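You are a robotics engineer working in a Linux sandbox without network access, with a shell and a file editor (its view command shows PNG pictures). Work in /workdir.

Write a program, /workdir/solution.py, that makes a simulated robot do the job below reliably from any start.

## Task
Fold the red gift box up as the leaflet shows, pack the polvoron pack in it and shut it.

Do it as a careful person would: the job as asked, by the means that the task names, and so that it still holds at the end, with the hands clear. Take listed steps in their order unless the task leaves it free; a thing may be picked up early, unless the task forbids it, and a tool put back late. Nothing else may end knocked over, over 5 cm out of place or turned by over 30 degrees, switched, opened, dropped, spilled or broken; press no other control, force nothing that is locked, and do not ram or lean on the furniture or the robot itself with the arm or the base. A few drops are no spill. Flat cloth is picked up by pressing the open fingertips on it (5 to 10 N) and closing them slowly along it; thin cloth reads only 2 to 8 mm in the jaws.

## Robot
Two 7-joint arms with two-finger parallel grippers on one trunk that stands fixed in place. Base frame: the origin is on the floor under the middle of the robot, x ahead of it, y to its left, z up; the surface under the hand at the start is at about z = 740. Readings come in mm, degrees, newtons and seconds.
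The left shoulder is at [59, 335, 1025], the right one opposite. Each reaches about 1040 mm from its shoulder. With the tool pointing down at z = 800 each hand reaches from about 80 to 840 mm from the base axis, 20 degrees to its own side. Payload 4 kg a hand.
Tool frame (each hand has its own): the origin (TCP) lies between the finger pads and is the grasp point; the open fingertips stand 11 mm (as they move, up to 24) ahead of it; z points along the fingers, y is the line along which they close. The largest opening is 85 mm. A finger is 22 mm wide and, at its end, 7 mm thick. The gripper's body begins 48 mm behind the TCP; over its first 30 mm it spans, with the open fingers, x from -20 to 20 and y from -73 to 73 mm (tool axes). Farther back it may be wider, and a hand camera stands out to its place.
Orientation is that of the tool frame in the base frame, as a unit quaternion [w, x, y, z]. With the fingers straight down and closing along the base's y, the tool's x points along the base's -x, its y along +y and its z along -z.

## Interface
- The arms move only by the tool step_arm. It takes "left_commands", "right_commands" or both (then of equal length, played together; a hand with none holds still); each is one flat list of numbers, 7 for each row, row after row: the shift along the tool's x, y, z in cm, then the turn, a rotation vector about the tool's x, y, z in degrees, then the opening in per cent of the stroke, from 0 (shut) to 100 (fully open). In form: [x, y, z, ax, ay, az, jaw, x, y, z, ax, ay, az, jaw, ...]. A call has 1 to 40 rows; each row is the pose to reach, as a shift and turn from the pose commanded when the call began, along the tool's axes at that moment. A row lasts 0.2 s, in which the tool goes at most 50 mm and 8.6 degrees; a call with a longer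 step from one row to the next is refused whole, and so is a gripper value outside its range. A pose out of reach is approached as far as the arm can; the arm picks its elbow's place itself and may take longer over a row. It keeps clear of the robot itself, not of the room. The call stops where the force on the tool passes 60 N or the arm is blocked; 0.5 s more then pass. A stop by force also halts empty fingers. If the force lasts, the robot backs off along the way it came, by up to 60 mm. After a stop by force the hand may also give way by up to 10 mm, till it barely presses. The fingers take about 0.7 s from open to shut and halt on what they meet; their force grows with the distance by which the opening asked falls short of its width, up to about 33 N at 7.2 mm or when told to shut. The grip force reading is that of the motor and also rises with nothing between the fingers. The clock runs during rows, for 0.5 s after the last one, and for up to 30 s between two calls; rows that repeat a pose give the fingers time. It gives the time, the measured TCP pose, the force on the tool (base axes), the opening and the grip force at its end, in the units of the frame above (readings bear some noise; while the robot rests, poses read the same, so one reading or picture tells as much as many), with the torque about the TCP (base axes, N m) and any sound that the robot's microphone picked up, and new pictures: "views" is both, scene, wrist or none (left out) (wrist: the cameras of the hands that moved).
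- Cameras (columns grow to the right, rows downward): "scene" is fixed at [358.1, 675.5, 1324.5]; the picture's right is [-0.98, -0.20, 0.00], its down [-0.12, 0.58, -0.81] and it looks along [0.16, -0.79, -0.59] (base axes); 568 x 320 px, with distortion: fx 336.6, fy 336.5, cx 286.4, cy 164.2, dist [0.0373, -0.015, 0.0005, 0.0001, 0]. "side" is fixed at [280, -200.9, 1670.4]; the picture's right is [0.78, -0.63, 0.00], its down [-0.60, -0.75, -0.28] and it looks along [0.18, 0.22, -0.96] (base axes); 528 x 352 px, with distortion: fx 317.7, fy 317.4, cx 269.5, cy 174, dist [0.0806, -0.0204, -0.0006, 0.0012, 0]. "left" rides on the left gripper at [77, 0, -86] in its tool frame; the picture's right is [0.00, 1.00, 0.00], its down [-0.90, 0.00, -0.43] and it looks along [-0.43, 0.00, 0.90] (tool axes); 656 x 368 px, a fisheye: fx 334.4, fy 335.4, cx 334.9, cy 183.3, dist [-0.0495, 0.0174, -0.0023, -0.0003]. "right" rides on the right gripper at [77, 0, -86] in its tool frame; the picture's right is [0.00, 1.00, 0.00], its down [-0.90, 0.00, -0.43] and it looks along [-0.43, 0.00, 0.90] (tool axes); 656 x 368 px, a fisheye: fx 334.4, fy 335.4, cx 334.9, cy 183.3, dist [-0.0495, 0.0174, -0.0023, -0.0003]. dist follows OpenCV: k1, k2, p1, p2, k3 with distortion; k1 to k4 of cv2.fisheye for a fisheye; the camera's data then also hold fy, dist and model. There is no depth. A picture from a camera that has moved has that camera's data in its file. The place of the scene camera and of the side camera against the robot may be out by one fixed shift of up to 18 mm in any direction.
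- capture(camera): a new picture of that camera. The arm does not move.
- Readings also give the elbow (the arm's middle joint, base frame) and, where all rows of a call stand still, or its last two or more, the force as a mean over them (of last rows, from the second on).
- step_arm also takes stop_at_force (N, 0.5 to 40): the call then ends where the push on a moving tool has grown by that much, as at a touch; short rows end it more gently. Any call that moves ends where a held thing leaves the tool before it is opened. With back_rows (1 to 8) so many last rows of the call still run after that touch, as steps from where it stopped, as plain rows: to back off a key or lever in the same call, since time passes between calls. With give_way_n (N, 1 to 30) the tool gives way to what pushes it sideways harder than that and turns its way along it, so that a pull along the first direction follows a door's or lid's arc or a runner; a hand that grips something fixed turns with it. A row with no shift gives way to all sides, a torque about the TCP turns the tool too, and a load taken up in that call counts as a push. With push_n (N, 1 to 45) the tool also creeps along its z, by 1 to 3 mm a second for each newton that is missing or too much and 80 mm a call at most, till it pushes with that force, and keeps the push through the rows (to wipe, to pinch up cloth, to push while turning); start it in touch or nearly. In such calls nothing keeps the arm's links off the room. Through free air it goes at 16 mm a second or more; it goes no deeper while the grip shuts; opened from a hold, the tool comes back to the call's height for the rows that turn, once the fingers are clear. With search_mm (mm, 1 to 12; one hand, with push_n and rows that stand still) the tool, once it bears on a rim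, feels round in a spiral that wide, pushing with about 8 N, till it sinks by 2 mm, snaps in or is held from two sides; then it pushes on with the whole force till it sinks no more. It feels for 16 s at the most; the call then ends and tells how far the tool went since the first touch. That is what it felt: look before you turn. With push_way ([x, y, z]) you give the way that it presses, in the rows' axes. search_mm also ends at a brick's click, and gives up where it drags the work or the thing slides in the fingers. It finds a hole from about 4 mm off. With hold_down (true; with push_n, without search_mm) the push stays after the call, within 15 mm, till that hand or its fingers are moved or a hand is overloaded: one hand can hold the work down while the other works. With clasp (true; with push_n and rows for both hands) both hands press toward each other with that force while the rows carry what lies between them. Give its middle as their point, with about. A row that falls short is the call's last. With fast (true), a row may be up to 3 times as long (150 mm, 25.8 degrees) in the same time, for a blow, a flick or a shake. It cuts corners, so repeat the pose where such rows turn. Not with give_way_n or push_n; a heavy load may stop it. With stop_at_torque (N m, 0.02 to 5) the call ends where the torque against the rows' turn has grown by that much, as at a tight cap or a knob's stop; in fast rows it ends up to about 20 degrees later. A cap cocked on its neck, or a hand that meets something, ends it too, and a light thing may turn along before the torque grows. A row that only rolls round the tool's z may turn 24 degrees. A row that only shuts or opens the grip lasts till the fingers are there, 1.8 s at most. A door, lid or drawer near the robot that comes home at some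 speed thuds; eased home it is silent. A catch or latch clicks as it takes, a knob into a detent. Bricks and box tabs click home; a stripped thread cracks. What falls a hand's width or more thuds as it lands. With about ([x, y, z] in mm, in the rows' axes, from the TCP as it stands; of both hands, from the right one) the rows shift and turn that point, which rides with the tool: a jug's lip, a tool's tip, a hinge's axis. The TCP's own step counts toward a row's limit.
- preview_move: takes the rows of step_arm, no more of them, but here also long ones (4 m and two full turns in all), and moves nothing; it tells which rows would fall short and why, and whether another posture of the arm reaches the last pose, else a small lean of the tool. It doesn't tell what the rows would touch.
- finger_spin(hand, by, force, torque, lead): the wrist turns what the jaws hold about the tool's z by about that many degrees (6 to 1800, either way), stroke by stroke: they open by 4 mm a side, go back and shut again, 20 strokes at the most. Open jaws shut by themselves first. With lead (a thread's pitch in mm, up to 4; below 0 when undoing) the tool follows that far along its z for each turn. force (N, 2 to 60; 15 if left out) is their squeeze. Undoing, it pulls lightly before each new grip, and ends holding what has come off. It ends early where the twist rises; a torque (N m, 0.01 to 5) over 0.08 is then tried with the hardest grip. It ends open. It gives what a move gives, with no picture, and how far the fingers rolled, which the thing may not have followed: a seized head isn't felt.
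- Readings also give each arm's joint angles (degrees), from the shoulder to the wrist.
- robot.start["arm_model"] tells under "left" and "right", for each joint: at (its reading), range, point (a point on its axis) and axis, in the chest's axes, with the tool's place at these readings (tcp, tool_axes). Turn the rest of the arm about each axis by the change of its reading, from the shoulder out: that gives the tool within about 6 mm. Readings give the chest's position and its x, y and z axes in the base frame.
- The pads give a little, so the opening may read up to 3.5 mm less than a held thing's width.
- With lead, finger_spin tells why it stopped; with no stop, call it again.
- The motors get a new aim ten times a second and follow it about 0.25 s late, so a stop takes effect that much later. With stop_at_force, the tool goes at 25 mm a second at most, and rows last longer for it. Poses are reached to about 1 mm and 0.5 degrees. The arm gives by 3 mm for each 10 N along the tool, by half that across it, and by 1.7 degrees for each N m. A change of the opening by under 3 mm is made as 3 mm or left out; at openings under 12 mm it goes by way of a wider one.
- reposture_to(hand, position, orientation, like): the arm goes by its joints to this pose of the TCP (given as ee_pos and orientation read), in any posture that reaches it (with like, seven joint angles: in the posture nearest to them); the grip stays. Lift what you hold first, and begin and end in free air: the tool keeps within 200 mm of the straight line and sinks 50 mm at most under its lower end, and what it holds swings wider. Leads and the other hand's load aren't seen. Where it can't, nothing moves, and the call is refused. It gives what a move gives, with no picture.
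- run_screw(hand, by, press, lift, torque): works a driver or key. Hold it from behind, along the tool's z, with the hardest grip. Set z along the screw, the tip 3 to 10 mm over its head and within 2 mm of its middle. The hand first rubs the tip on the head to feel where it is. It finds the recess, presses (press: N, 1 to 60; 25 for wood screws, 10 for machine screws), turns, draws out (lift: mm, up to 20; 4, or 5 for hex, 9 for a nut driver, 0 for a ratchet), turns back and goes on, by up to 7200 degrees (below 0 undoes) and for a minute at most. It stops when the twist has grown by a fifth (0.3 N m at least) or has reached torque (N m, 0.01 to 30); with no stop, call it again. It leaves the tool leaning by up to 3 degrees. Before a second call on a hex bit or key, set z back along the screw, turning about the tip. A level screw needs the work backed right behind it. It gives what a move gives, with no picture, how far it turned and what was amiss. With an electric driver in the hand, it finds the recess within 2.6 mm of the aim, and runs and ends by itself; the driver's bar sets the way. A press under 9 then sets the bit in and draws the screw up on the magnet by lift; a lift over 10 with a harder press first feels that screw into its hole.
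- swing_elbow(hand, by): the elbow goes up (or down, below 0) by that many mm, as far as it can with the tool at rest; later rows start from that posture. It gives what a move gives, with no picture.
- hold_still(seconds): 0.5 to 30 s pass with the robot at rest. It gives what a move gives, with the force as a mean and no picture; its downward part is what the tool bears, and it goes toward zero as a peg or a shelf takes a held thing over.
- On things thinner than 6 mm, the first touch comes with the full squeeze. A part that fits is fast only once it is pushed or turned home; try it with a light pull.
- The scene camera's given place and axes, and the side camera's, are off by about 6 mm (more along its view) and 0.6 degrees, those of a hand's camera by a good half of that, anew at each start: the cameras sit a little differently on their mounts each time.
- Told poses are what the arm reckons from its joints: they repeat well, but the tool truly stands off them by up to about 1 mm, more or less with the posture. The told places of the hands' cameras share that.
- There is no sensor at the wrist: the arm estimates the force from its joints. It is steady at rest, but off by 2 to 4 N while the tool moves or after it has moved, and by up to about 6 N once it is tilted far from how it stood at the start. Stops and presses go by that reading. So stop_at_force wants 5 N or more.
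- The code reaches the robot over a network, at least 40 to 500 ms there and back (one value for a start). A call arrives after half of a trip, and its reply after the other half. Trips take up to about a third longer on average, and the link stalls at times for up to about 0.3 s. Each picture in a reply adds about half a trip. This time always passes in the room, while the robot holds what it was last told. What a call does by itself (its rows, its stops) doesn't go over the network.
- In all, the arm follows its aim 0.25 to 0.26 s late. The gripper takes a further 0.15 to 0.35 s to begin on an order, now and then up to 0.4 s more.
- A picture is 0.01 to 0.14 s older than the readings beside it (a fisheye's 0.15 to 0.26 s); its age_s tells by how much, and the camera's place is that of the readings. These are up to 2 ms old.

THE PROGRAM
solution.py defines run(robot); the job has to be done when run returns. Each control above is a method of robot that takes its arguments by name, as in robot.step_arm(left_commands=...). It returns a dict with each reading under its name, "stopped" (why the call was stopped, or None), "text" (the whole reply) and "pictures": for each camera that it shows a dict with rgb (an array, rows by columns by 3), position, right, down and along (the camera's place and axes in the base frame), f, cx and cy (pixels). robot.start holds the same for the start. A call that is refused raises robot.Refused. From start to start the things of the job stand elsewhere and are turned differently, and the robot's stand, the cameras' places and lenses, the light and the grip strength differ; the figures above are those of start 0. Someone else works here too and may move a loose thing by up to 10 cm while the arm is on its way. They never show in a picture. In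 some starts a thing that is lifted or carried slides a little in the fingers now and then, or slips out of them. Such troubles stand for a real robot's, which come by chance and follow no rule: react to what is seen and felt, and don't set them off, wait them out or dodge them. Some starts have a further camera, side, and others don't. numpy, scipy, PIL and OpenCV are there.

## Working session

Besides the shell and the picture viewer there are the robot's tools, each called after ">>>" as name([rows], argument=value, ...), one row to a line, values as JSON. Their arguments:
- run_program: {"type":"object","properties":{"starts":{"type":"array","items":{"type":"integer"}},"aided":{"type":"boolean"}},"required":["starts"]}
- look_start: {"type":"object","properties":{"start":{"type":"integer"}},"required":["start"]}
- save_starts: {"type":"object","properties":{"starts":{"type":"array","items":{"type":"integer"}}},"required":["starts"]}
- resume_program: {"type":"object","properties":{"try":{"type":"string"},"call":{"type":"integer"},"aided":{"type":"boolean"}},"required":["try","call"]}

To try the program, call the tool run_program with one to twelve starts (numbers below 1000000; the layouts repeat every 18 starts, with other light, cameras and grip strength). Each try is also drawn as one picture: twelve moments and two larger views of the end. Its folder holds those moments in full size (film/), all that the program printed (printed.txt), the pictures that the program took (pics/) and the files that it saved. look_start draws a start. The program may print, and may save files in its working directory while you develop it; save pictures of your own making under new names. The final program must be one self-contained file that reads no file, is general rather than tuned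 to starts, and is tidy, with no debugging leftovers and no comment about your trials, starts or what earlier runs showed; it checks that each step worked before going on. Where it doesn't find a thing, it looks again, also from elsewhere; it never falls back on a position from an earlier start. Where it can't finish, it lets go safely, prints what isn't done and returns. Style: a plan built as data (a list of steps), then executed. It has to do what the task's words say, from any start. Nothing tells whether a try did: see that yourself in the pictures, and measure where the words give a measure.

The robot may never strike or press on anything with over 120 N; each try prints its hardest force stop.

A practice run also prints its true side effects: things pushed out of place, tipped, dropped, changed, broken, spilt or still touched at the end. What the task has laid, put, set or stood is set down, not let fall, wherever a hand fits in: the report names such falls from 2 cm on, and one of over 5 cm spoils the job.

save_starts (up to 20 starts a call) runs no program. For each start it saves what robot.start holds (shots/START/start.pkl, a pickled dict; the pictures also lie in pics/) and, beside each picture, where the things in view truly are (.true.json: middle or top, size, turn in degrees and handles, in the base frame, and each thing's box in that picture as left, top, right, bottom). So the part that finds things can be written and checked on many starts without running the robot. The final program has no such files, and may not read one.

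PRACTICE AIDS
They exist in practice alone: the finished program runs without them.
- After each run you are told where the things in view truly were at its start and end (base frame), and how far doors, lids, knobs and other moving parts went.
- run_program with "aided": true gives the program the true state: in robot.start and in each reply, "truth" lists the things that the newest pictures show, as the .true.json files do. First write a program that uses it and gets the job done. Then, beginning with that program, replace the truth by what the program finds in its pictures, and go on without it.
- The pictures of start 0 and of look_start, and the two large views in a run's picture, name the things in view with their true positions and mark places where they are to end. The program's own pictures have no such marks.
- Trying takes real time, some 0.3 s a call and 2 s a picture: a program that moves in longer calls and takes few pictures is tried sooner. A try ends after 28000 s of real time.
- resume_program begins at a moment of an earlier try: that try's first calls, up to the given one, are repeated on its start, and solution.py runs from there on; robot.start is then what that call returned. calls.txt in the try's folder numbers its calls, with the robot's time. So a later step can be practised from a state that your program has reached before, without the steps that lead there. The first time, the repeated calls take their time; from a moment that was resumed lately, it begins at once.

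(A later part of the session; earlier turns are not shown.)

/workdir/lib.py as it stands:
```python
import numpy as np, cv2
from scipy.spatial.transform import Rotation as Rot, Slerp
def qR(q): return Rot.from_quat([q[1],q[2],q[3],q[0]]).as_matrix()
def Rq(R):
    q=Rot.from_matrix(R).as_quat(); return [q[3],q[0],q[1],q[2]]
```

>>> run_program(starts=[4], aided=true)

```text
start 4: the program ran to its end; ended at 17 s after 8 calls; force stops 0; side effects: none; picture: runs/002_start4/film.png
truly, at the start (base frame, mm): red gift box middle [383.0, 96.0, 741.0], turned -90.0 degrees; polvoron pack middle [426.0, -288.0, 753.0], turned -91.0 degrees; red gift box inside top [387.0, 96.0, 742.0], turned -90.0 degrees; red gift box left lid wing middle [537.0, 198.0, 741.0], turned to 0.0 degrees (shut 90.0, open 0.0); red gift box left back ear middle [458.0, 207.0, 741.0], turned to 0.0 degrees (shut 90.0, open 0.0); red gift box lid middle [536.0, 96.0, 741.0], turned to -0.0 degrees (shut 90.0, open 0.0); red gift box back wall middle [460.0, 96.0, 741.0], turned to -0.0 degrees (shut 90.0, open 0.0); red gift box tuck flap middle [608.0, 96.0, 741.0], turned to -0.0 degrees (shut 90.0, open 0.0); red gift box left outer wall middle [383.0, 213.0, 741.0], turned to -0.0 degrees (shut 90.0, open 0.0); red gift box left wall top middle [383.0, 242.0, 741.0], turned to -0.0 degrees (shut 90.0, open 0.0); red gift box left inner wall middle [383.0, 269.0, 741.0], turned to -0.0 degrees (shut 90.0, open 0.0); red gift box right inner wall middle [382.0, -76.0, 741.0], turned to -0.0 degrees (shut 90.0, open 0.0); red gift box right lid wing middle [537.0, -6.0, 741.0], turned to 0.0 degrees (shut 90.0, open 0.0); red gift box right wall top middle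 [382.0, -49.0, 741.0], turned to -0.0 degrees (shut 90.0, open 0.0); red gift box right back ear middle [458.0, -14.0, 741.0], turned to 0.0 degrees (shut 90.0, open 0.0); red gift box left front ear middle [308.0, 207.0, 741.0], turned to -0.0 degrees (shut 90.0, open 0.0)
truly, at the end (base frame, mm): red gift box middle [383.0, 96.0, 741.0], turned -90.0 degrees; polvoron pack middle [426.0, -288.0, 753.0], turned -91.0 degrees; red gift box inside top [387.0, 96.0, 742.0], turned -90.0 degrees; red gift box back wall middle [460.0, 96.0, 741.0], turned to -0.0 degrees (shut 90.0, open 0.0); red gift box lid middle [536.0, 96.0, 741.0], turned to -0.0 degrees (shut 90.0, open 0.0); red gift box right back ear middle [458.0, -14.0, 741.0], turned to 0.0 degrees (shut 90.0, open 0.0); red gift box left back ear middle [458.0, 207.0, 741.0], turned to 0.0 degrees (shut 90.0, open 0.0); red gift box right lid wing middle [537.0, -6.0, 741.0], turned to 0.0 degrees (shut 90.0, open 0.0); red gift box left lid wing middle [537.0, 198.0, 741.0], turned to 0.0 degrees (shut 90.0, open 0.0); red gift box right outer wall middle [382.0, -21.0, 741.0], turned to -0.0 degrees (shut 90.0, open 0.0); red gift box left outer wall middle [383.0, 213.0, 741.0], turned to -0.0 degrees (shut 90.0, open 0.0); red gift box front wall middle [306.0, 97.0, 741.0], turned to 0.0 degrees (shut 90.0, open 0.0); red gift box tuck flap middle [608.0, 96.0, 741.0], turned to -0.0 degrees (shut 90.0, open 0.0); red gift box right wall top middle [382.0, -49.0, 741.0], turned to -0.0 degrees (shut 90.0, open 0.0); red gift box left wall top middle [383.0, 242.0, 741.0], turned to -0.0 degrees (shut 90.0, open 0.0); red gift box right front ear middle [307.0, -14.0, 741.0], turned to -0.0 degrees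 (shut 90.0, open 0.0)
truly, parts that move: red gift box left lid wing turns from 90 (shut) to 0 (open) degrees: 0 at the start, 0 to 0 on the way, 0 at the end; red gift box left back ear turns from 90 (shut) to 0 (open) degrees: 0 at the start, 0 to 0 on the way, 0 at the end; red gift box lid turns from 90 (shut) to 0 (open) degrees: -0 at the start, -0 to -0 on the way, -0 at the end; red gift box back wall turns from 90 (shut) to 0 (open) degrees: -0 at the start, -0 to -0 on the way, -0 at the end; red gift box tuck flap turns from 90 (shut) to 0 (open) degrees: -0 at the start, -0 to -0 on the way, -0 at the end; red gift box left outer wall turns from 90 (shut) to 0 (open) degrees: -0 at the start, -0 to -0 on the way, -0 at the end; red gift box left wall top turns from 90 (shut) to 0 (open) degrees: -0 at the start, -0 to -0 on the way, -0 at the end; red gift box left inner wall turns from 90 (shut) to 0 (open) degrees: -0 at the start, -0 to -0 on the way, -0 at the end
12.2
left_ee_pos: [379.9, 220.1, 800.3]
left_orientation: [-0.216, 0.0, 0.976, 0.001]
left_contact_force: [-0.8, -0.1, 0.4]
left_mean force: [-0.51, 0.41, 0.21]
left_moment: [-0.03, -0.3, 0.13]
left_width: 85.1
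left_grasp_force: 0.2
left_joint angles: [-8.1, 48.0, -34.5, 101.7, 18.1, 62.0, 145.9]
left_elbow: [365.9, 380.1, 1308.9]
right_ee_pos: [509.3, -274.8, 989.5]
right_orientation: [0.0, -0.001, 1.0, 0.0]
right_contact_force: [0.1, 0.1, 0.0]
right_mean force: [0.04, 0.07, -0.05]
right_moment: [-0.02, 0.01, -0.15]
right_width: 85.1
right_grasp_force: 0.1
right_joint angles: [-27.9, 33.3, -57.1, 87.8, 28.5, 74.6, 147.6]
right_elbow: [256.0, -442.9, 1379.1]
left joints allow a turn about the tool's z of: [80.0, -360.0]
chest position: [0.0, -0.1, 1024.8]
chest axes: [[1.0, 0.0, 0.0], [0.0, 1.0, 0.0], [0.0, 0.0, 1.0]]
clock: 14.3
left_ee_pos: [529.5, 149.6, 799.9]
left_orientation: [-0.216, 0.0, 0.976, 0.002]
left_contact_force: [0.7, 2.8, -0.8]
left_mean force: [0.5, 2.22, -0.11]
left_moment: [-0.36, 0.16, 0.23]
left_width: 85.1
left_grasp_force: 0.0
left_joint angles: [3.0, 63.0, -32.9, 62.1, 18.7, 84.3, 148.6]
left_elbow: [433.0, 317.0, 1218.9]
right_ee_pos: [509.3, -275.0, 989.5]
right_orientation: [0.0, -0.001, 1.0, 0.0]
right_contact_force: [0.1, 0.1, -0.1]
right_mean force: [0.1, 0.07, -0.13]
right_moment: [-0.03, -0.05, -0.04]
right_width: 85.1
right_grasp_force: 0.1
right_joint angles: [-28.0, 33.3, -57.1, 87.8, 28.5, 74.6, 147.6]
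right_elbow: [256.0, -442.8, 1380.0]
left joints allow a turn about the tool's z of: [40.0, -360.0]
chest position: [0.0, -0.1, 1024.8]
chest axes: [[1.0, 0.0, 0.0], [0.0, 1.0, 0.0], [0.0, 0.0, 1.0]]
clock: 16.3
left_ee_pos: [450.3, 96.0, 790.5]
left_orientation: [0.001, -0.001, 1.0, 0.0]
left_contact_force: [0.0, 2.7, 0.5]
left_mean force: [-0.22, 1.73, -0.5]
left_moment: [-0.36, 0.05, 0.04]
left_width: 0.0
left_grasp_force: 18.1
left_joint angles: [12.5, 43.1, -28.1, 103.1, 29.3, 41.2, 123.2]
left_elbow: [339.9, 273.8, 1334.0]
right_ee_pos: [509.2, -275.0, 989.5]
right_orientation: [0.0, -0.001, 1.0, 0.0]
right_contact_force: [-0.1, -0.3, -0.1]
right_mean force: [-0.14, -0.11, -0.12]
right_moment: [0.2, -0.07, -0.15]
right_width: 85.1
right_grasp_force: 0.0
right_joint angles: [-28.0, 33.3, -57.1, 87.8, 28.5, 74.6, 147.6]
right_elbow: [256.0, -442.8, 1380.0]
left joints allow a turn about the tool's z of: [80.0, -360.0]
chest position: [0.0, -0.1, 1024.8]
chest axes: [[1.0, 0.0, 0.0], [0.0, 1.0, 0.0], [0.0, 0.0, 1.0]]
```

```bash
cd /workdir; ls -R runs/002_start4; cat runs/002_start4/calls.txt | cut -c1-300; cd runs/002_start4/pics; python3 -c "
import cv2,glob,numpy as np
f=sorted(glob.glob('*left.png')); print(f)
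ims=[cv2.resize(cv2.imread(x),None,fx=1.4,fy=1.4,interpolation=cv2.INTER_CUBIC) for x in f[-8:]]
cv2.imwrite('/workdir/v/a.png',np.vstack([np.hstack(ims[0:2]),np.hstack(ims[2:4])]))
cv2.imwrite('/workdir/v/b.png',np.vstack([np.hstack(ims[4:6]),np.hstack(ims[6:8])]))
"
```

```text
runs/002_start4:
calls.txt
film
film.png
pics
printed.txt
solution.py

runs/002_start4/film:
00_0s.png
01_0s.png
02_6s.png
03_6s.png
04_6s.png
05_12s.png
06_12s.png
07_16s.png
08_16s.png
09_16s.png
10_17s.png
11_17s.png

runs/002_start4/pics:
000_left.json
000_left.png
000_right.json
000_right.png
000_scene.json
000_scene.png
000_side.json
000_side.png
001_left.json
001_left.png
002_left.json
002_left.png
003_left.json
003_left.png
005_left.json
005_left.png
006_left.json
006_left.png
007_left.json
007_left.png
009_left.json
009_left.png
010_left.json
010_left.png
010_scene.json
010_scene.png
1 1.9 s step_arm
2 3.6 s step_arm
3 5.6 s step_arm
4 8.2 s step_arm
5 10.2 s step_arm
6 12.2 s step_arm
7 14.3 s step_arm
8 16.3 s step_arm
['000_left.png', '001_left.png', '002_left.png', '003_left.png', '005_left.png', '006_left.png', '007_left.png', '009_left.png', '010_left.png']
```

View /workdir/v/a.png

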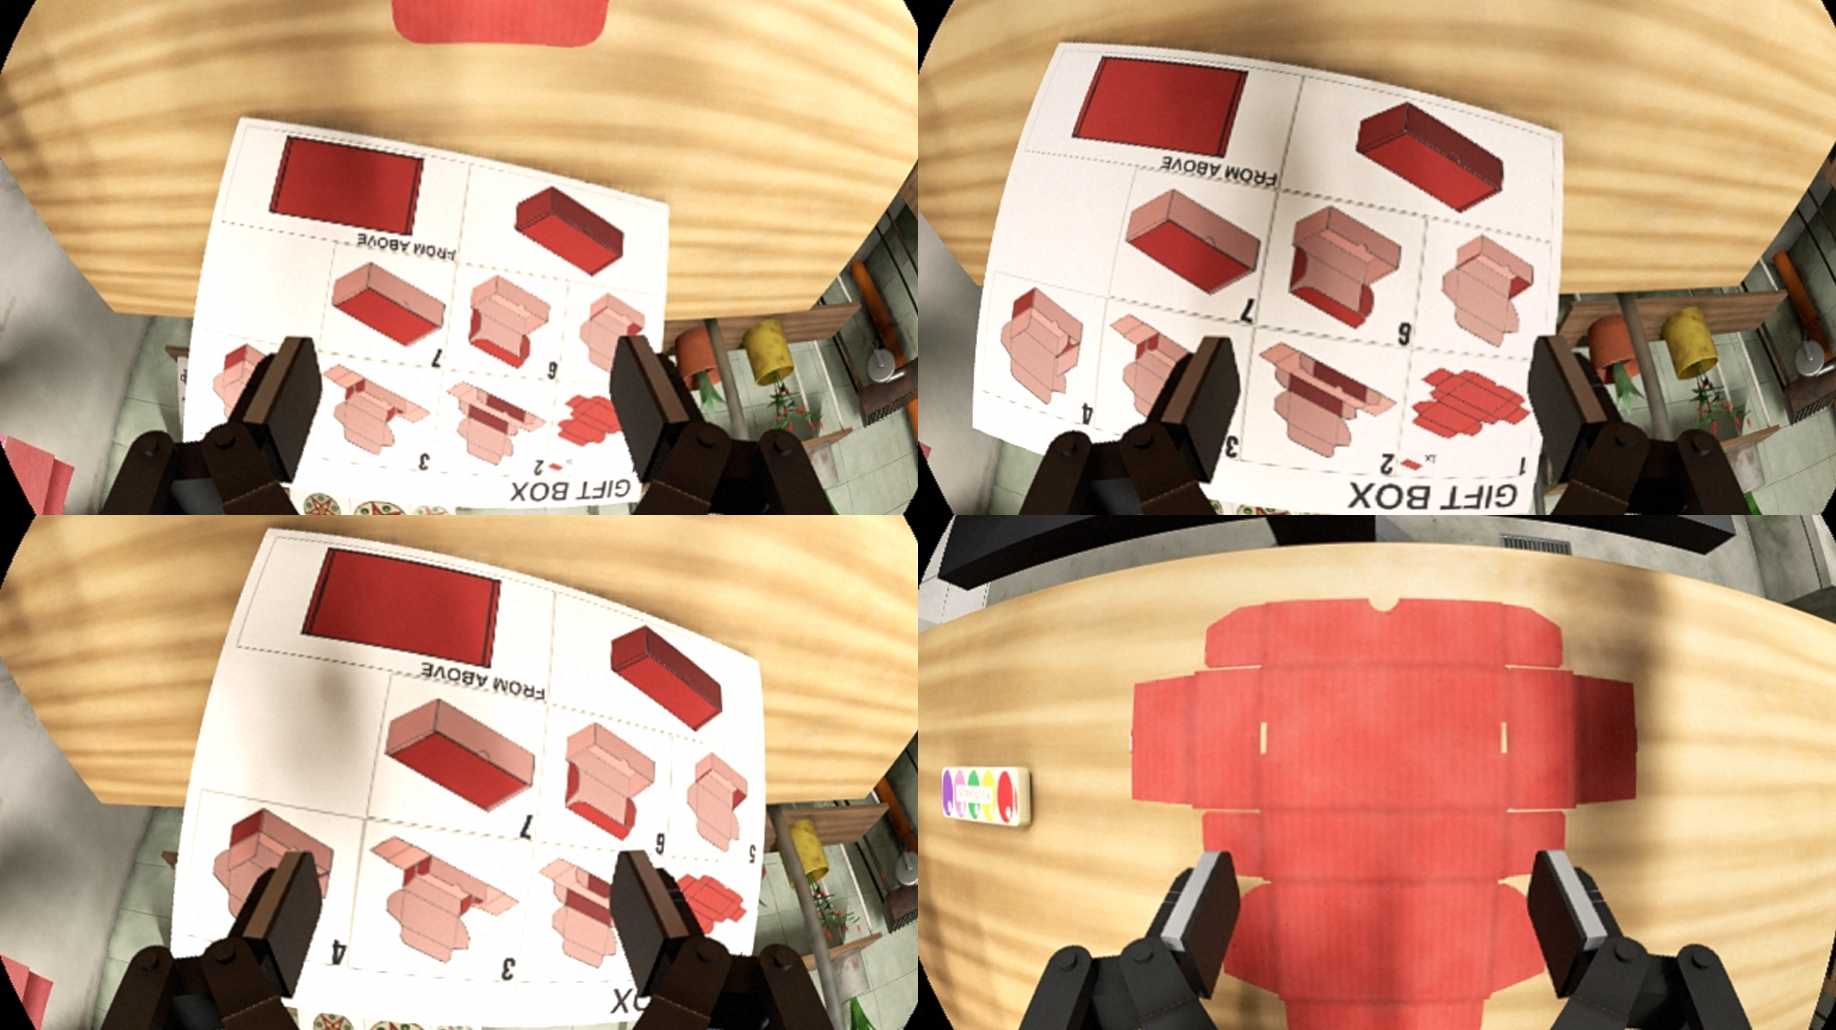

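View /workdir/v/b.png

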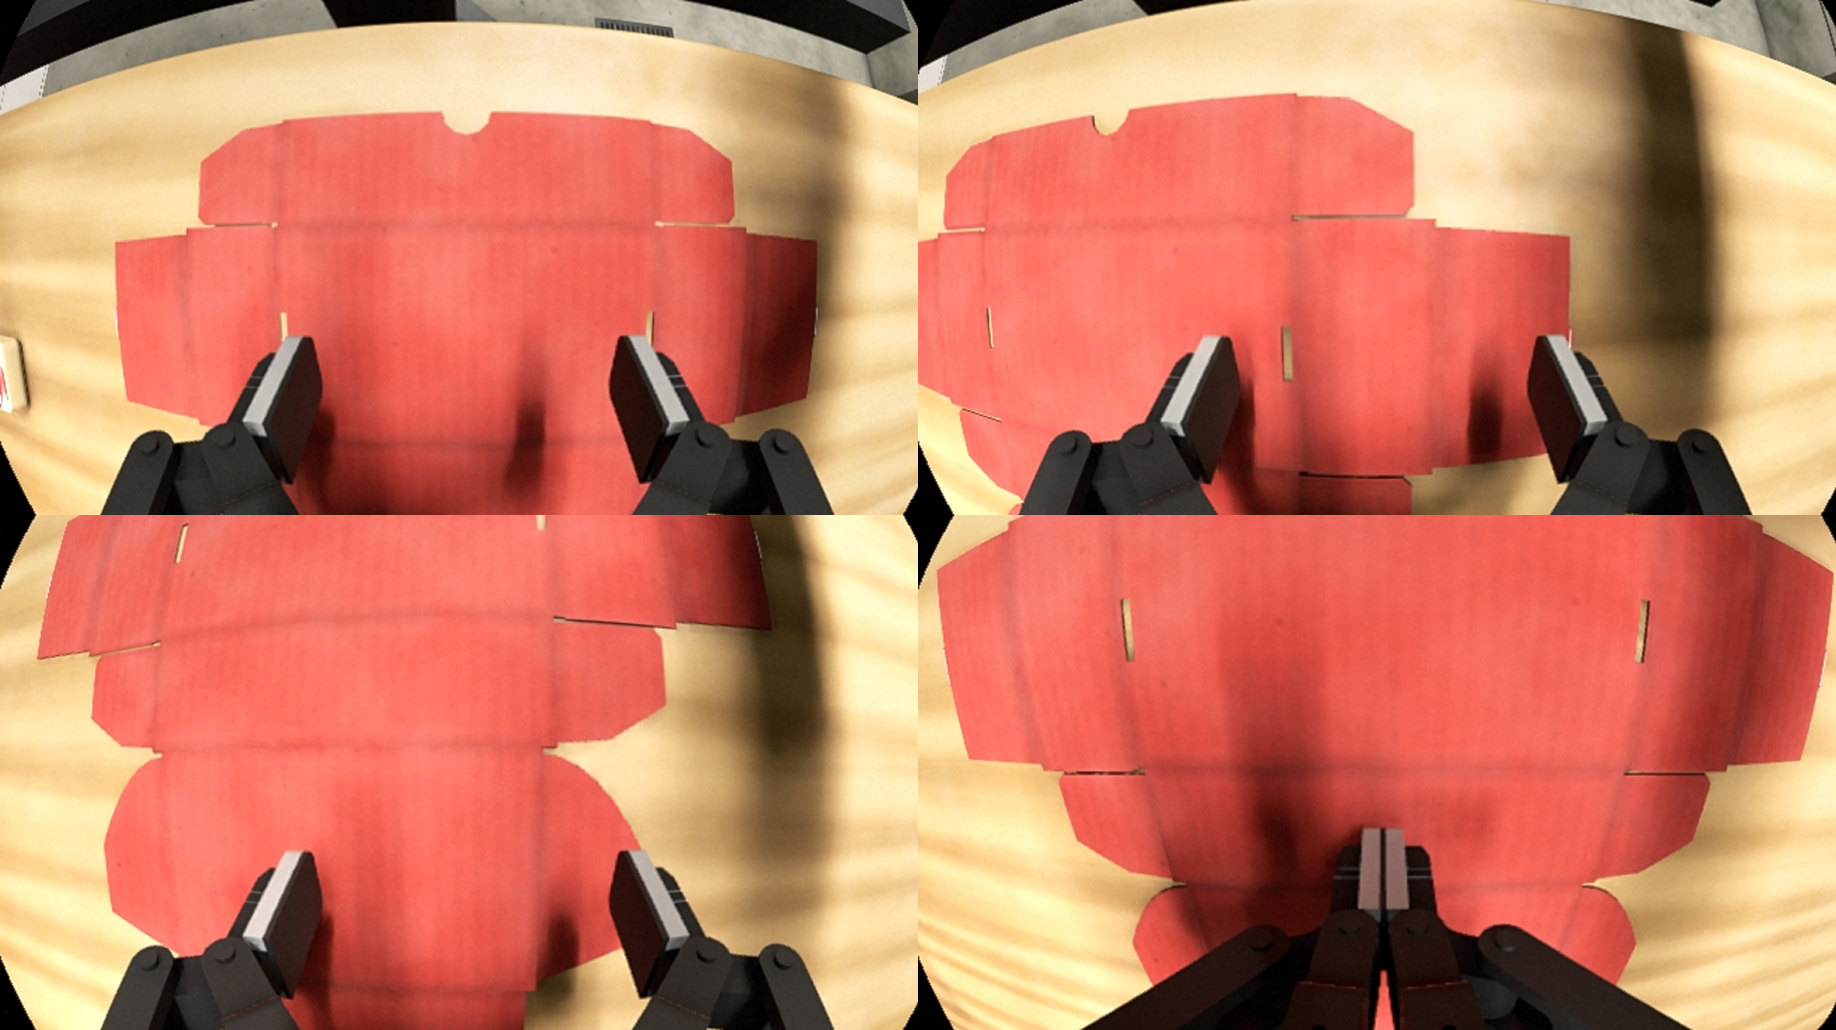

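```bash
cd /workdir; cat >> lib.py <<'EOF'
import json
def loadcam(png):
    c=json.load(open(png.replace('.png','.json'))); c['rgb']=cv2.imread(png)[:,:,::-1].copy()
    for k in('position','right','down','along','dist'): c[k]=np.array(c[k],float)
    return c
def project(c,P):
    d=np.asarray(P,float)-c['position']; x=d@c['right']; y=d@c['down']; z=d@c['along']; k=c['dist']
    if c['model']=='fisheye':
        r=np.hypot(x,y)+1e-9; t=np.arctan2(r,z); t2=t*t
        s=t*(1+t2*(k[0]+t2*(k[1]+t2*(k[2]+t2*k[3]))))/r; u,v=x*s,y*s
    else:
        z=np.maximum(z,1e-3); a,b=x/z,y/z; r2=np.minimum(a*a+b*b,2.5); s=1+r2*(k[0]+r2*(k[1]+r2*k[4]))
        u=a*s+2*k[2]*a*b+k[3]*(r2+2*a*a); v=b*s+k[2]*(r2+2*b*b)+2*k[3]*a*b
    return np.stack([c['f']*u+c['cx'],c['fy']*v+c['cy']],-1)
def rectify(c,o,ex,ey,w,h):
    j,i=np.meshgrid(np.arange(w),np.arange(h))
    P=np.array(o)+j[...,None]*np.array(ex)+i[...,None]*np.array(ey)
    uv=project(c,P).astype(np.float32)
    return cv2.remap(c['rgb'],uv[...,0],uv[...,1],cv2.INTER_CUBIC)
EOF
python3 -c "
from lib import *
d='runs/002_start4/pics/'
a=cv2.imread(d+'002_left.png')[20:368,40:480][::-1,::-1]; b=cv2.imread(d+'003_left.png')[20:368,120:560][::-1,::-1]
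cv2.imwrite('v/a.png',cv2.resize(np.hstack([a,b]),None,fx=2.2,fy=2.2,interpolation=cv2.INTER_CUBIC))
ims=[]
for n in ['005','006','009']:
    c=loadcam(d+n+'_left.png')
    # box frame: X = -y base, Y = +x base
    s=1/3
    im=rectify(c,[383+260,96+210,741.5],[0,-s,0],[-s,0,0],1260,1140)
    ims.append(im)
im=ims[1].copy(); im[:520]=ims[2][:520]
im=np.ascontiguousarray(im[:,:,::-1])
for X in range(-200,201,20):
    cv2.line(im,(int((X+210)*3),0),(int((X+210)*3),10),(0,0,0)); cv2.putText(im,str(X),(int((X+210)*3)-15,22),0,0.4,(0,0,0))
for Y in range(-100,251,20):
    cv2.line(im,(0,int((260-Y)*3)),(10,int((260-Y)*3)),(0,0,0)); cv2.putText(im,str(Y),(12,int((260-Y)*3)+4),0,0.4,(0,0,0))
cv2.imwrite('v/b.png',im)
"
```

```text
(no output)
```

View /workdir/v/a.png

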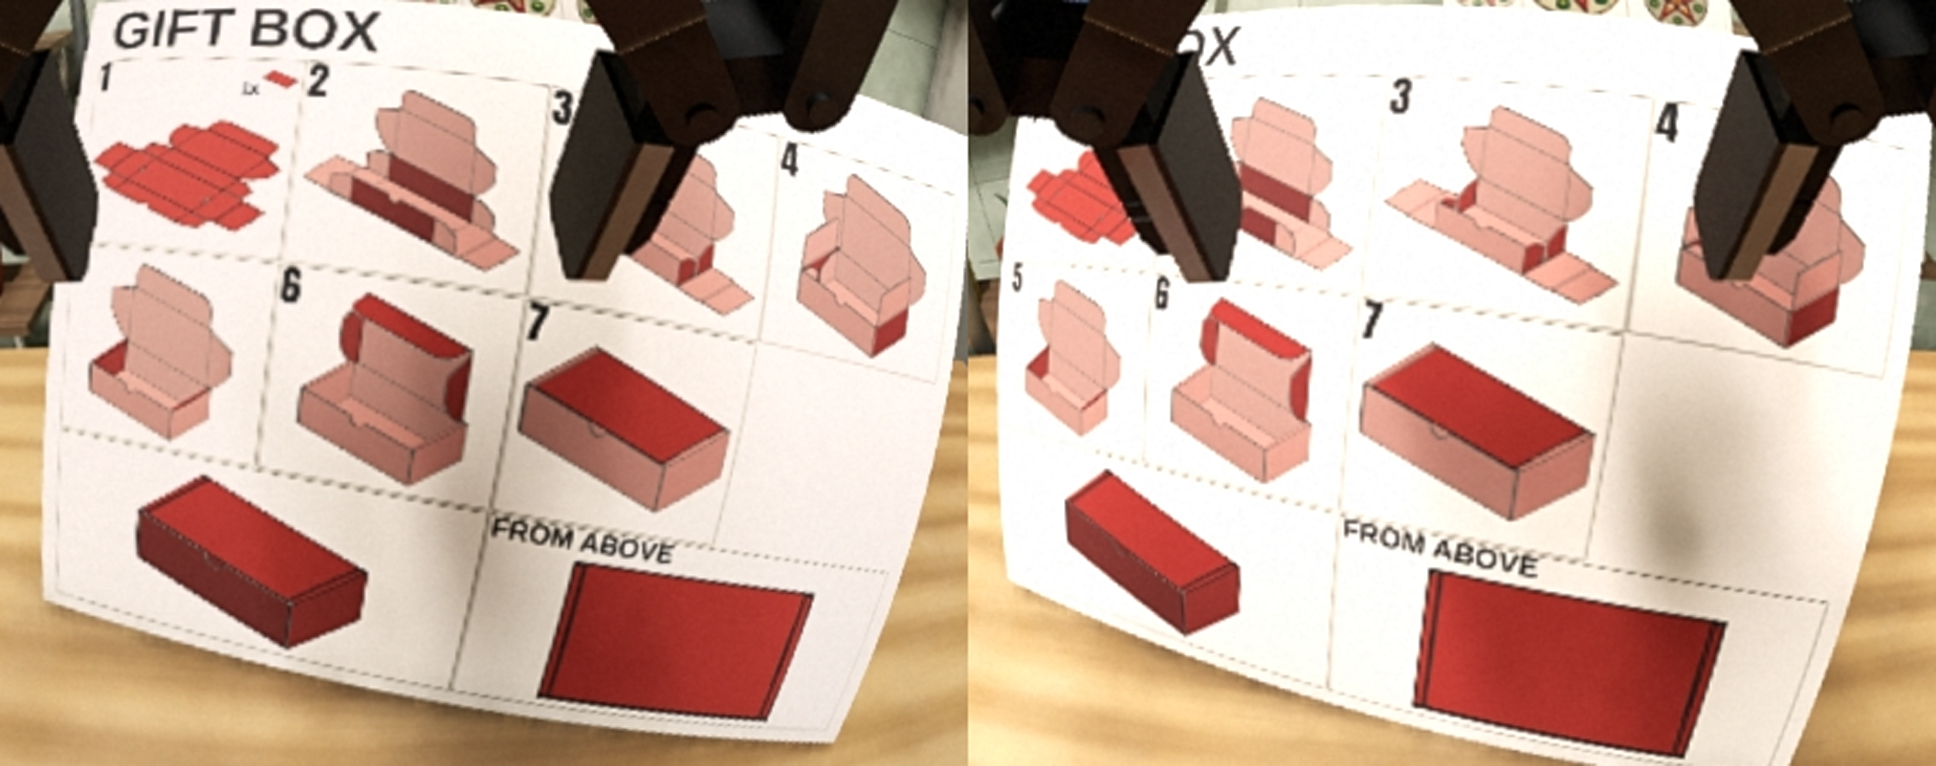

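View /workdir/v/b.png

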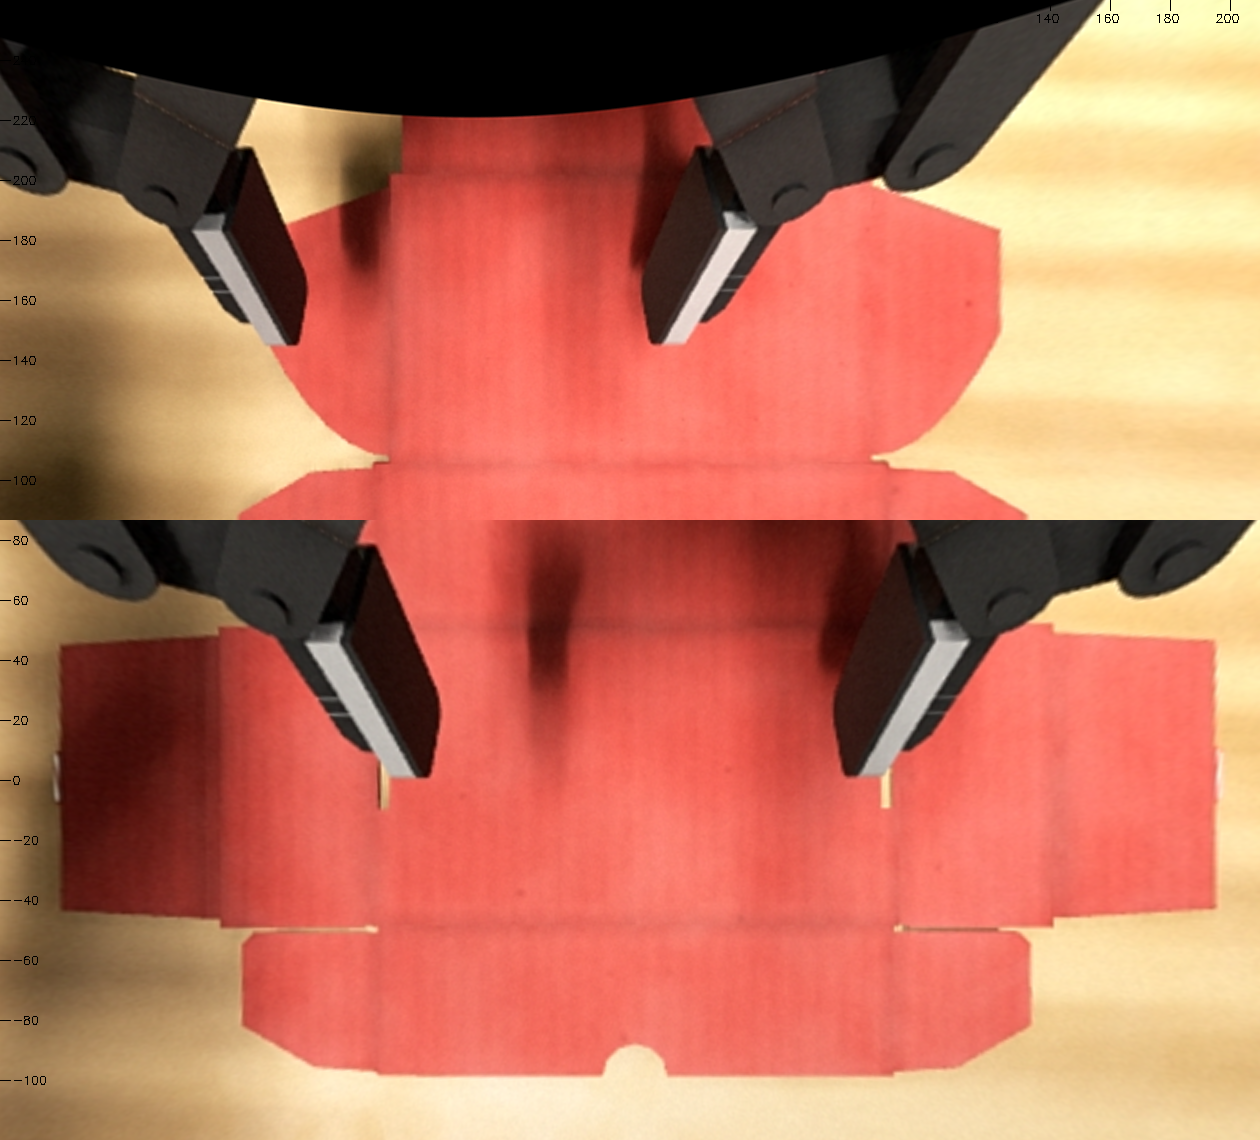

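```bash
cd /workdir
cat > kit.py <<'EOF'
import numpy as np, cv2, pickle
from scipy.spatial.transform import Rotation as Rot, Slerp
np.set_printoptions(suppress=True,precision=1,linewidth=200)
def qR(q): return Rot.from_quat([q[1],q[2],q[3],q[0]]).as_matrix()
def Rx(a): return Rot.from_euler('x',a,degrees=True).as_matrix()
def Ry(a): return Rot.from_euler('y',a,degrees=True).as_matrix()
def Rz(a): return Rot.from_euler('z',a,degrees=True).as_matrix()
DOWN=np.diag([-1.,1,-1])
def tipz(w):
    # fingertip ahead of TCP for opening w (mm)
    y=37.0-(85.0-w)/2
    return 11.0+np.sqrt(57.4**2-y*y)-np.sqrt(57.4**2-37.0**2)
SH={'left outer wall':'Lo','left wall top':'Lt','left inner wall':'Li','right outer wall':'Ro','right wall top':'Rt','right inner wall':'Ri','front wall':'F','back wall':'B','lid':'lid','tuck flap':'tk','left lid wing':'Lw','right lid wing':'Rw','left front ear':'LFe','right front ear':'RFe','left back ear':'LBe','right back ear':'RBe'}
class K:
    def __init__(s,robot):
        s.r=robot; st=robot.start; s.last=st
        s.P={h:[np.array(st[h+'_ee_pos'],float),qR(st[h+'_orientation']),min(100.,max(0.,st[h+'_width']/.85))] for h in('left','right')}
        s.o=np.array([0,0,740.]); s.B=np.eye(3); s.ang={}
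        s.truth(st)
    def truth(s,r,show=False,upd=True):
        out=[]
        for t in r.get('truth',[]) or []:
            n=t['name']
            if n=='red gift box':
                out.append(f"box {t['centre']} yaw {t['yaw']} tilt {t['tilt']}")
                if upd: s.o=np.array(t['centre'][:2]+[740.]); s.B=Rz(t['yaw'])
            elif 'now' in t:
                k=SH[n[13:]]; s.ang[k]=t['now']
                if abs(t['now'])>0.4: out.append(f"{k}={t['now']:.0f}")
        if show: print('   T:',' '.join(sorted(set(out))))
    def W(s,p): return s.o+s.B@np.array(p,float)
    def pose(s,tip,R,w):
        # tip: middle between fingertips in box frame; R: in box frame; w: opening mm
        Rw=s.B@R
        return [s.W(tip)-Rw[:,2]*tipz(w),Rw,w/.85]
    def rows(s,h,way,n):
        p0,R0,j0=s.P[h]; out=[]; cur=s.P[h]
        for (p,R,j),m in zip(way,n):
            sl=Slerp([0,1],Rot.from_matrix([cur[1],R]))
            for i in range(1,m+1):
                out.append([cur[0]+(p-cur[0])*i/m,sl(i/m).as_matrix(),j])
            cur=[p,R,j]
        return out
    def go(s,L=None,R=None,v=35,hold=0,tag='',upd=False,**k):
        ways={h:([w] if not isinstance(w[0],(list,tuple)) else w) for h,w in(('left',L),('right',R)) if w is not None}
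        m=max(len(w) for w in ways.values()); n=np.ones(m,int)
        for h,w in ways.items():
            w+= [w[-1]]*(m-len(w)); cur=s.P[h]
            for i,q in enumerate(w):
                n[i]=max(n[i],int(np.ceil(max(np.linalg.norm(q[0]-cur[0])/v,np.degrees(Rot.from_matrix(cur[1].T@q[1]).magnitude())/8))));cur=q
        rows={h:s.rows(h,w,n) for h,w in ways.items()}
        for h in rows: rows[h]+=[rows[h][-1]]*hold
        N=n.sum()+hold
        for a in range(0,N,40):
            kw=dict(k)
            if a+40<N: kw.pop('views',None)
            for h in rows:
                p0,R0,_=s.P[h]; f=[]
                for p,R_,j in rows[h][a:a+40]: f+=list(R0.T@(p-p0)/10)+list(Rot.from_matrix(R0.T@R_).as_rotvec(degrees=True))+[min(100,max(0,j))]
                kw[h+'_commands']=[float(x) for x in f]
            r=s.r.step_arm(**kw); s.last=r
            for h in rows:
                s.P[h]=list(rows[h][min(a+39,N-1)])
                e=np.array(r[h+'_ee_pos'])-s.P[h][0]
                if r['stopped'] or 'push_n' in k or np.linalg.norm(e)>8: s.P[h][0]=np.array(r[h+'_ee_pos'],float); s.P[h][1]=qR(r[h+'_orientation'])
                if np.linalg.norm(e)>8 and not r['stopped']: print('  OFF',h,e)
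            if r['stopped']: break
        if tag is not None: s.show(r,ways,tag)
        if 'views' in k: s.truth(r,True,upd)
        return r
    def tip(s,h,r=None):
        r=r or s.last; R=qR(r[h+'_orientation'])
        return s.B.T@(np.array(r[h+'_ee_pos'])+R[:,2]*tipz(max(0,r[h+'_width']))-s.o)
    def show(s,r,hs,tag):
        snd=[l for l in r['text'].split('\n') if not l.startswith(('left','right','chest','clock'))]
        print(f"{tag} t{r['clock']}",' '.join(f"{h[0].upper()} tip{s.tip(h,r)} F{s.B.T@np.array(r.get(h+'_mean force',r[h+'_contact_force']))} w{r[h+'_width']}" for h in hs),(r['stopped'] or '')[:60],' '.join(snd)[:150])
    def look(s,*cams,upd=False):
        for c in cams:
            r=s.r.capture(camera=c); s.truth(r,True,upd)
        return r
def ori(yaw,lean=0,to=0):
    # box-frame orientation: tool x (camera side) toward azimuth yaw; the hand's body leans by lean toward azimuth to
    return Rz(to)@Ry(lean)@Rz(-to)@Rz(yaw)@np.diag([1.,-1,-1])
EOF
cat > mk.sh <<'EOF'
#!/bin/sh
cat /workdir/kit.py /workdir/$1 > /workdir/solution.py
EOF
chmod +x mk.sh
cat > e1.py <<'EOF'
def run(robot):
    k=K(robot)
    # right camera looks along +y at the left hand
    Rr=Rx(90)@Rz(90)@DOWN
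    Rr=Rr@Ry(25.4)
    cam=np.array([450,-130,930.])
    pr=cam-Rr@np.array([77,0,-86])
    k.go(L=[np.array([450,130,900.]),DOWN,100],R=[pr,Rr,100],hold=2,views='wrist')
    k.go(L=[np.array([450,130,900.]),Rz(90)@DOWN,100],hold=2); k.look('right')
    k.go(L=[np.array([450,130,900.]),Rz(90)@DOWN,50],hold=5); k.look('right')
    k.go(L=[np.array([450,130,900.]),Rz(90)@DOWN,0],hold=5); k.look('right')
    k.go(L=[np.array([450,50,930.]),Rz(90)@DOWN,0],hold=2); k.look('right')
    k.go(L=[np.array([450,50,930.]),DOWN,0],hold=2); k.look('right')
    k.go(L=[np.array([450,130,900.]),DOWN,0],hold=2); k.look('right')
    k.go(R=[np.array([450,-250,1000.]),DOWN,100])
    for w in (0,40,85):
      for X,Y in ((-250,0),(0,0)):
        k.go(L=k.pose([X,Y,30],ori(-90),w),hold=3,tag=None)
        k.go(L=k.pose([X,Y,8],ori(-90),w),hold=2,tag=None)
        r=k.go(L=k.pose([X,Y,-8],ori(-90),w),v=1,stop_at_force=6,tag='touch')
        r=robot.hold_still(seconds=0.5); k.show(r,['left'],'still')
        k.go(L=k.pose([X,Y,30],ori(-90),w),hold=2,tag='up')
EOF
./mk.sh e1.py
```

```text
(no output)
```

>>> run_program(starts=[4], aided=true)

```text
start 4: the program ran to its end; ended at 81 s after 44 calls; force stops 0; side effects: none; picture: runs/003_start4/film.png
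truly, at the start (base frame, mm): red gift box middle [383.0, 96.0, 741.0], turned -90.0 degrees; polvoron pack middle [426.0, -288.0, 753.0], turned -91.0 degrees; red gift box inside top [387.0, 96.0, 742.0], turned -90.0 degrees; red gift box left lid wing middle [537.0, 198.0, 741.0], turned to 0.0 degrees (shut 90.0, open 0.0); red gift box left back ear middle [458.0, 207.0, 741.0], turned to 0.0 degrees (shut 90.0, open 0.0); red gift box lid middle [536.0, 96.0, 741.0], turned to -0.0 degrees (shut 90.0, open 0.0); red gift box back wall middle [460.0, 96.0, 741.0], turned to -0.0 degrees (shut 90.0, open 0.0); red gift box tuck flap middle [608.0, 96.0, 741.0], turned to -0.0 degrees (shut 90.0, open 0.0); red gift box left outer wall middle [383.0, 213.0, 741.0], turned to -0.0 degrees (shut 90.0, open 0.0); red gift box left wall top middle [383.0, 242.0, 741.0], turned to -0.0 degrees (shut 90.0, open 0.0); red gift box left inner wall middle [383.0, 269.0, 741.0], turned to -0.0 degrees (shut 90.0, open 0.0); red gift box right inner wall middle [382.0, -76.0, 741.0], turned to -0.0 degrees (shut 90.0, open 0.0); red gift box right lid wing middle [537.0, -6.0, 741.0], turned to 0.0 degrees (shut 90.0, open 0.0); red gift box right wall top middle [382.0, -49.0, 741.0], turned to -0.0 degrees (shut 90.0, open 0.0); red gift box right back ear middle [458.0, -14.0, 741.0], turned to 0.0 degrees (shut 90.0, open 0.0); red gift box left front ear middle [308.0, 207.0, 741.0], turned to -0.0 degrees (shut 90.0, open 0.0)
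truly, at the end (base frame, mm): red gift box middle [383.0, 96.0, 741.0], turned -90.0 degrees; polvoron pack middle [426.0, -288.0, 753.0], turned -91.0 degrees; red gift box inside top [387.0, 96.0, 742.0], turned -90.0 degrees; red gift box front wall middle [306.0, 97.0, 741.0], turned to 0.0 degrees (shut 90.0, open 0.0); red gift box back wall middle [460.0, 96.0, 741.0], turned to -0.0 degrees (shut 90.0, open 0.0); red gift box right outer wall middle [382.0, -21.0, 741.0], turned to 0.0 degrees (shut 90.0, open 0.0); red gift box left outer wall middle [383.0, 213.0, 741.0], turned to 0.0 degrees (shut 90.0, open 0.0); red gift box right front ear middle [307.0, -14.0, 741.0], turned to 0.0 degrees (shut 90.0, open 0.0); red gift box right back ear middle [458.0, -14.0, 741.0], turned to 0.0 degrees (shut 90.0, open 0.0); red gift box left front ear middle [308.0, 207.0, 741.0], turned to 0.0 degrees (shut 90.0, open 0.0); red gift box left back ear middle [458.0, 207.0, 741.0], turned to 0.0 degrees (shut 90.0, open 0.0); red gift box right wall top middle [382.0, -49.0, 741.0], turned to -0.0 degrees (shut 90.0, open 0.0); red gift box left wall top middle [383.0, 242.0, 741.0], turned to -0.0 degrees (shut 90.0, open 0.0); red gift box lid middle [536.0, 96.0, 741.0], turned to 0.0 degrees (shut 90.0, open 0.0); red gift box right inner wall middle [382.0, -77.0, 741.0], turned to -0.0 degrees (shut 90.0, open 0.0); red gift box left inner wall middle [383.0, 269.0, 741.0], turned to -0.0 degrees (shut 90.0, open 0.0)
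truly, parts that move: red gift box left lid wing turns from 90 (shut) to 0 (open) degrees: 0 at the start, 0 to 0 on the way, 0 at the end; red gift box left back ear turns from 90 (shut) to 0 (open) degrees: 0 at the start, 0 to 0 on the way, 0 at the end; red gift box lid turns from 90 (shut) to 0 (open) degrees: -0 at the start, -0 to -0 on the way, 0 at the end; red gift box back wall turns from 90 (shut) to 0 (open) degrees: -0 at the start, -0 to -0 on the way, -0 at the end; red gift box tuck flap turns from 90 (shut) to 0 (open) degrees: -0 at the start, -0 to -0 on the way, -0 at the end; red gift box left outer wall turns from 90 (shut) to 0 (open) degrees: -0 at the start, -0 to -0 on the way, 0 at the end; red gift box left wall top turns from 90 (shut) to 0 (open) degrees: -0 at the start, -0 to -0 on the way, -0 at the end; red gift box left inner wall turns from 90 (shut) to 0 (open) degrees: -0 at the start, -0 to -0 on the way, -0 at the end
7.3 136. ] F[-1.   1.5 -0.3] w0.0  
   T: box [383.0, 96.0, 741.0] yaw -90.0 tilt 0
 t24.2 R tip[346.2  65.6 251.1] F[-1.3 -0.1 -1. ] w85.1  
touch t31.4 L tip[-249.9    0.5   -0.6] F[-1.3 -0.5  0.3] w0.0 stopped in row 12 (left hand): the force on the tool changed stopped in row 12 (left hand): the force on the tool changed by as much as was asked; the commanded pose now lies on the row's line, as far along as t
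still t32.6 L tip[-249.9    0.5   -0.6] F[-1.4 -0.5  0. ] w0.0  
up t33.9 L tip[-249.4   -0.1   29.7] F[-1.1  0.2 -0.6] w0.0  
touch t40.6 L tip[0.8 0.1 1.5] F[-2.5 -1.1  0.1] w0.0 stopped in row 9 (left hand): the force on the tool changed  stopped in row 9 (left hand): the force on the tool changed by as much as was asked; the commanded pose now lies on the row's line, as far along as th
still t41.8 L tip[0.7 0.1 1.5] F[-2.5 -1.2  0.1] w0.0  
up t43.1 L tip[-0.9 -0.2 30.2] F[-0.2 -0.   1. ] w0.0  
touch t50.0 L tip[-250.6   -0.1   -0.1] F[-3.2  0.2  0.5] w39.9 stopped in row 10 (left hand): the force on the tool changed stopped in row 10 (left hand): the force on the tool changed by as much as was asked; the commanded pose now lies on the row's line, as far along as t
still t51.2 L tip[-250.7    0.    -0.1] F[-3.2  0.3  0.4] w39.9  
up t52.5 L tip[-250.1   -0.5   29.8] F[-1.3 -0.7  0.9] w39.9  
touch t59.4 L tip[-0.1  0.2  1.6] F[-0.8  0.5 -0.7] w39.9 stopped in row 10 (left hand): the force on the tool changed stopped in row 10 (left hand): the force on the tool changed by as much as was asked; the commanded pose now lies on the row's line, as far along as t
still t60.6 L tip[-0.1  0.2  1.6] F[-0.7  0.3 -0.9] w39.9  
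up t61.8 L tip[-0.4  0.2 29.4] F[-1.4  1.2 -1.5] w39.9  
touch t69.0 L tip[-250.2   -0.2    0. ] F[-2.1  0.   0.6] w85.1 stopped in row 12 (left hand): the force on the tool changed stopped in row 12 (left hand): the force on the tool changed by as much as was asked; the commanded pose now lies on the row's line, as far along as t
still t70.2 L tip[-250.2   -0.2    0. ] F[-1.9 -0.1  0.6] w85.1  
up t71.5 L tip[-249.7    0.    29.1] F[-1.8 -1.9  0.7] w84.8  
touch t78.3 L tip[0.3 0.5 1.7] F[-1.7 -1.9  0.8] w85.1 stopped in row 9 (left hand): the force on the tool changed  stopped in row 9 (left hand): the force on the tool changed by as much as was asked; the commanded pose now lies on the row's line, as far along as th
still t79.5 L tip[0.3 0.5 1.7] F[-1.7 -1.8  0.5] w85.1  
up t80.8 L tip[ 0.1 -0.1 30.2] F[-1.9 -0.4 -0.4] w84.8
```

```bash
cd /workdir; head -22 runs/003_start4/printed.txt | cut -c1-200;  cd runs/003_start4/pics; python3 -c "
import cv2,glob,numpy as np
f=sorted(glob.glob('*right.png')); print(f)
ims=[cv2.resize(cv2.imread(x)[:300,170:500],None,fx=1.9,fy=1.9,interpolation=cv2.INTER_CUBIC) for x in f[1:7]]
ims=[(255*(i/255.)**0.6).astype('uint8') for i in ims]
cv2.imwrite('/workdir/v/a.png',np.vstack([np.hstack(ims[0:3]),np.hstack(ims[3:6])]))
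"
```

```text
  OFF left [ 4.3  3.8 10. ]
  OFF right [  6.  -24.    2.1]
 t3.7 L tip[-37.8  71.3 159. ] F[-1.2  2.1 -1.1] w85.1 R tip[129.8  73.8 219.3] F[-0.2 -0.5 -0.1] w85.1  
   T: box [383.0, 96.0, 741.0] yaw -90.0 tilt 0
 t7.4 L tip[-33.3  67.2 148.4] F[-2.1 -0.5 -0.1] w85.1  
   T: box [383.0, 96.0, 741.0] yaw -90.0 tilt 0
 t10.2 L tip[-33.3  67.2 137.2] F[-2.2 -0.5 -0.6] w42.9  
   T: box [383.0, 96.0, 741.0] yaw -90.0 tilt 0
 t12.9 L tip[-33.3  67.2 135.2] F[-2.2 -0.5 -0.6] w0.0  
   T: box [383.0, 96.0, 741.0] yaw -90.0 tilt 0
 t14.9 L tip[ 46.5  67.5 165.6] F[-1.9 -0.2 -1. ] w0.0  
   T: box [383.0, 96.0, 741.0] yaw -90.0 tilt 0
 t18.7 L tip[ 46.4  67.3 165.5] F[-1.8 -2.2  0.3] w0.0  
   T: box [383.0, 96.0, 741.0] yaw -90.0 tilt 0
 t20.6 L tip[-33.5  67.3 136. ] F[-1.   1.5 -0.3] w0.0  
   T: box [383.0, 96.0, 741.0] yaw -90.0 tilt 0
 t24.2 R tip[346.2  65.6 251.1] F[-1.3 -0.1 -1. ] w85.1  
touch t31.4 L tip[-249.9    0.5   -0.6] F[-1.3 -0.5  0.3] w0.0 stopped in row 12 (left hand): the force on the tool changed stopped in row 12 (left hand): the force on the tool changed by as much as w
still t32.6 L tip[-249.9    0.5   -0.6] F[-1.4 -0.5  0. ] w0.0  
up t33.9 L tip[-249.4   -0.1   29.7] F[-1.1  0.2 -0.6] w0.0  
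touch t40.6 L tip[0.8 0.1 1.5] F[-2.5 -1.1  0.1] w0.0 stopped in row 9 (left hand): the force on the tool changed  stopped in row 9 (left hand): the force on the tool changed by as much as was asked; 
still t41.8 L tip[0.7 0.1 1.5] F[-2.5 -1.2  0.1] w0.0  
['000_right.png', '001_right.png', '004_right.png', '006_right.png', '009_right.png', '011_right.png', '014_right.png', '016_right.png']
```

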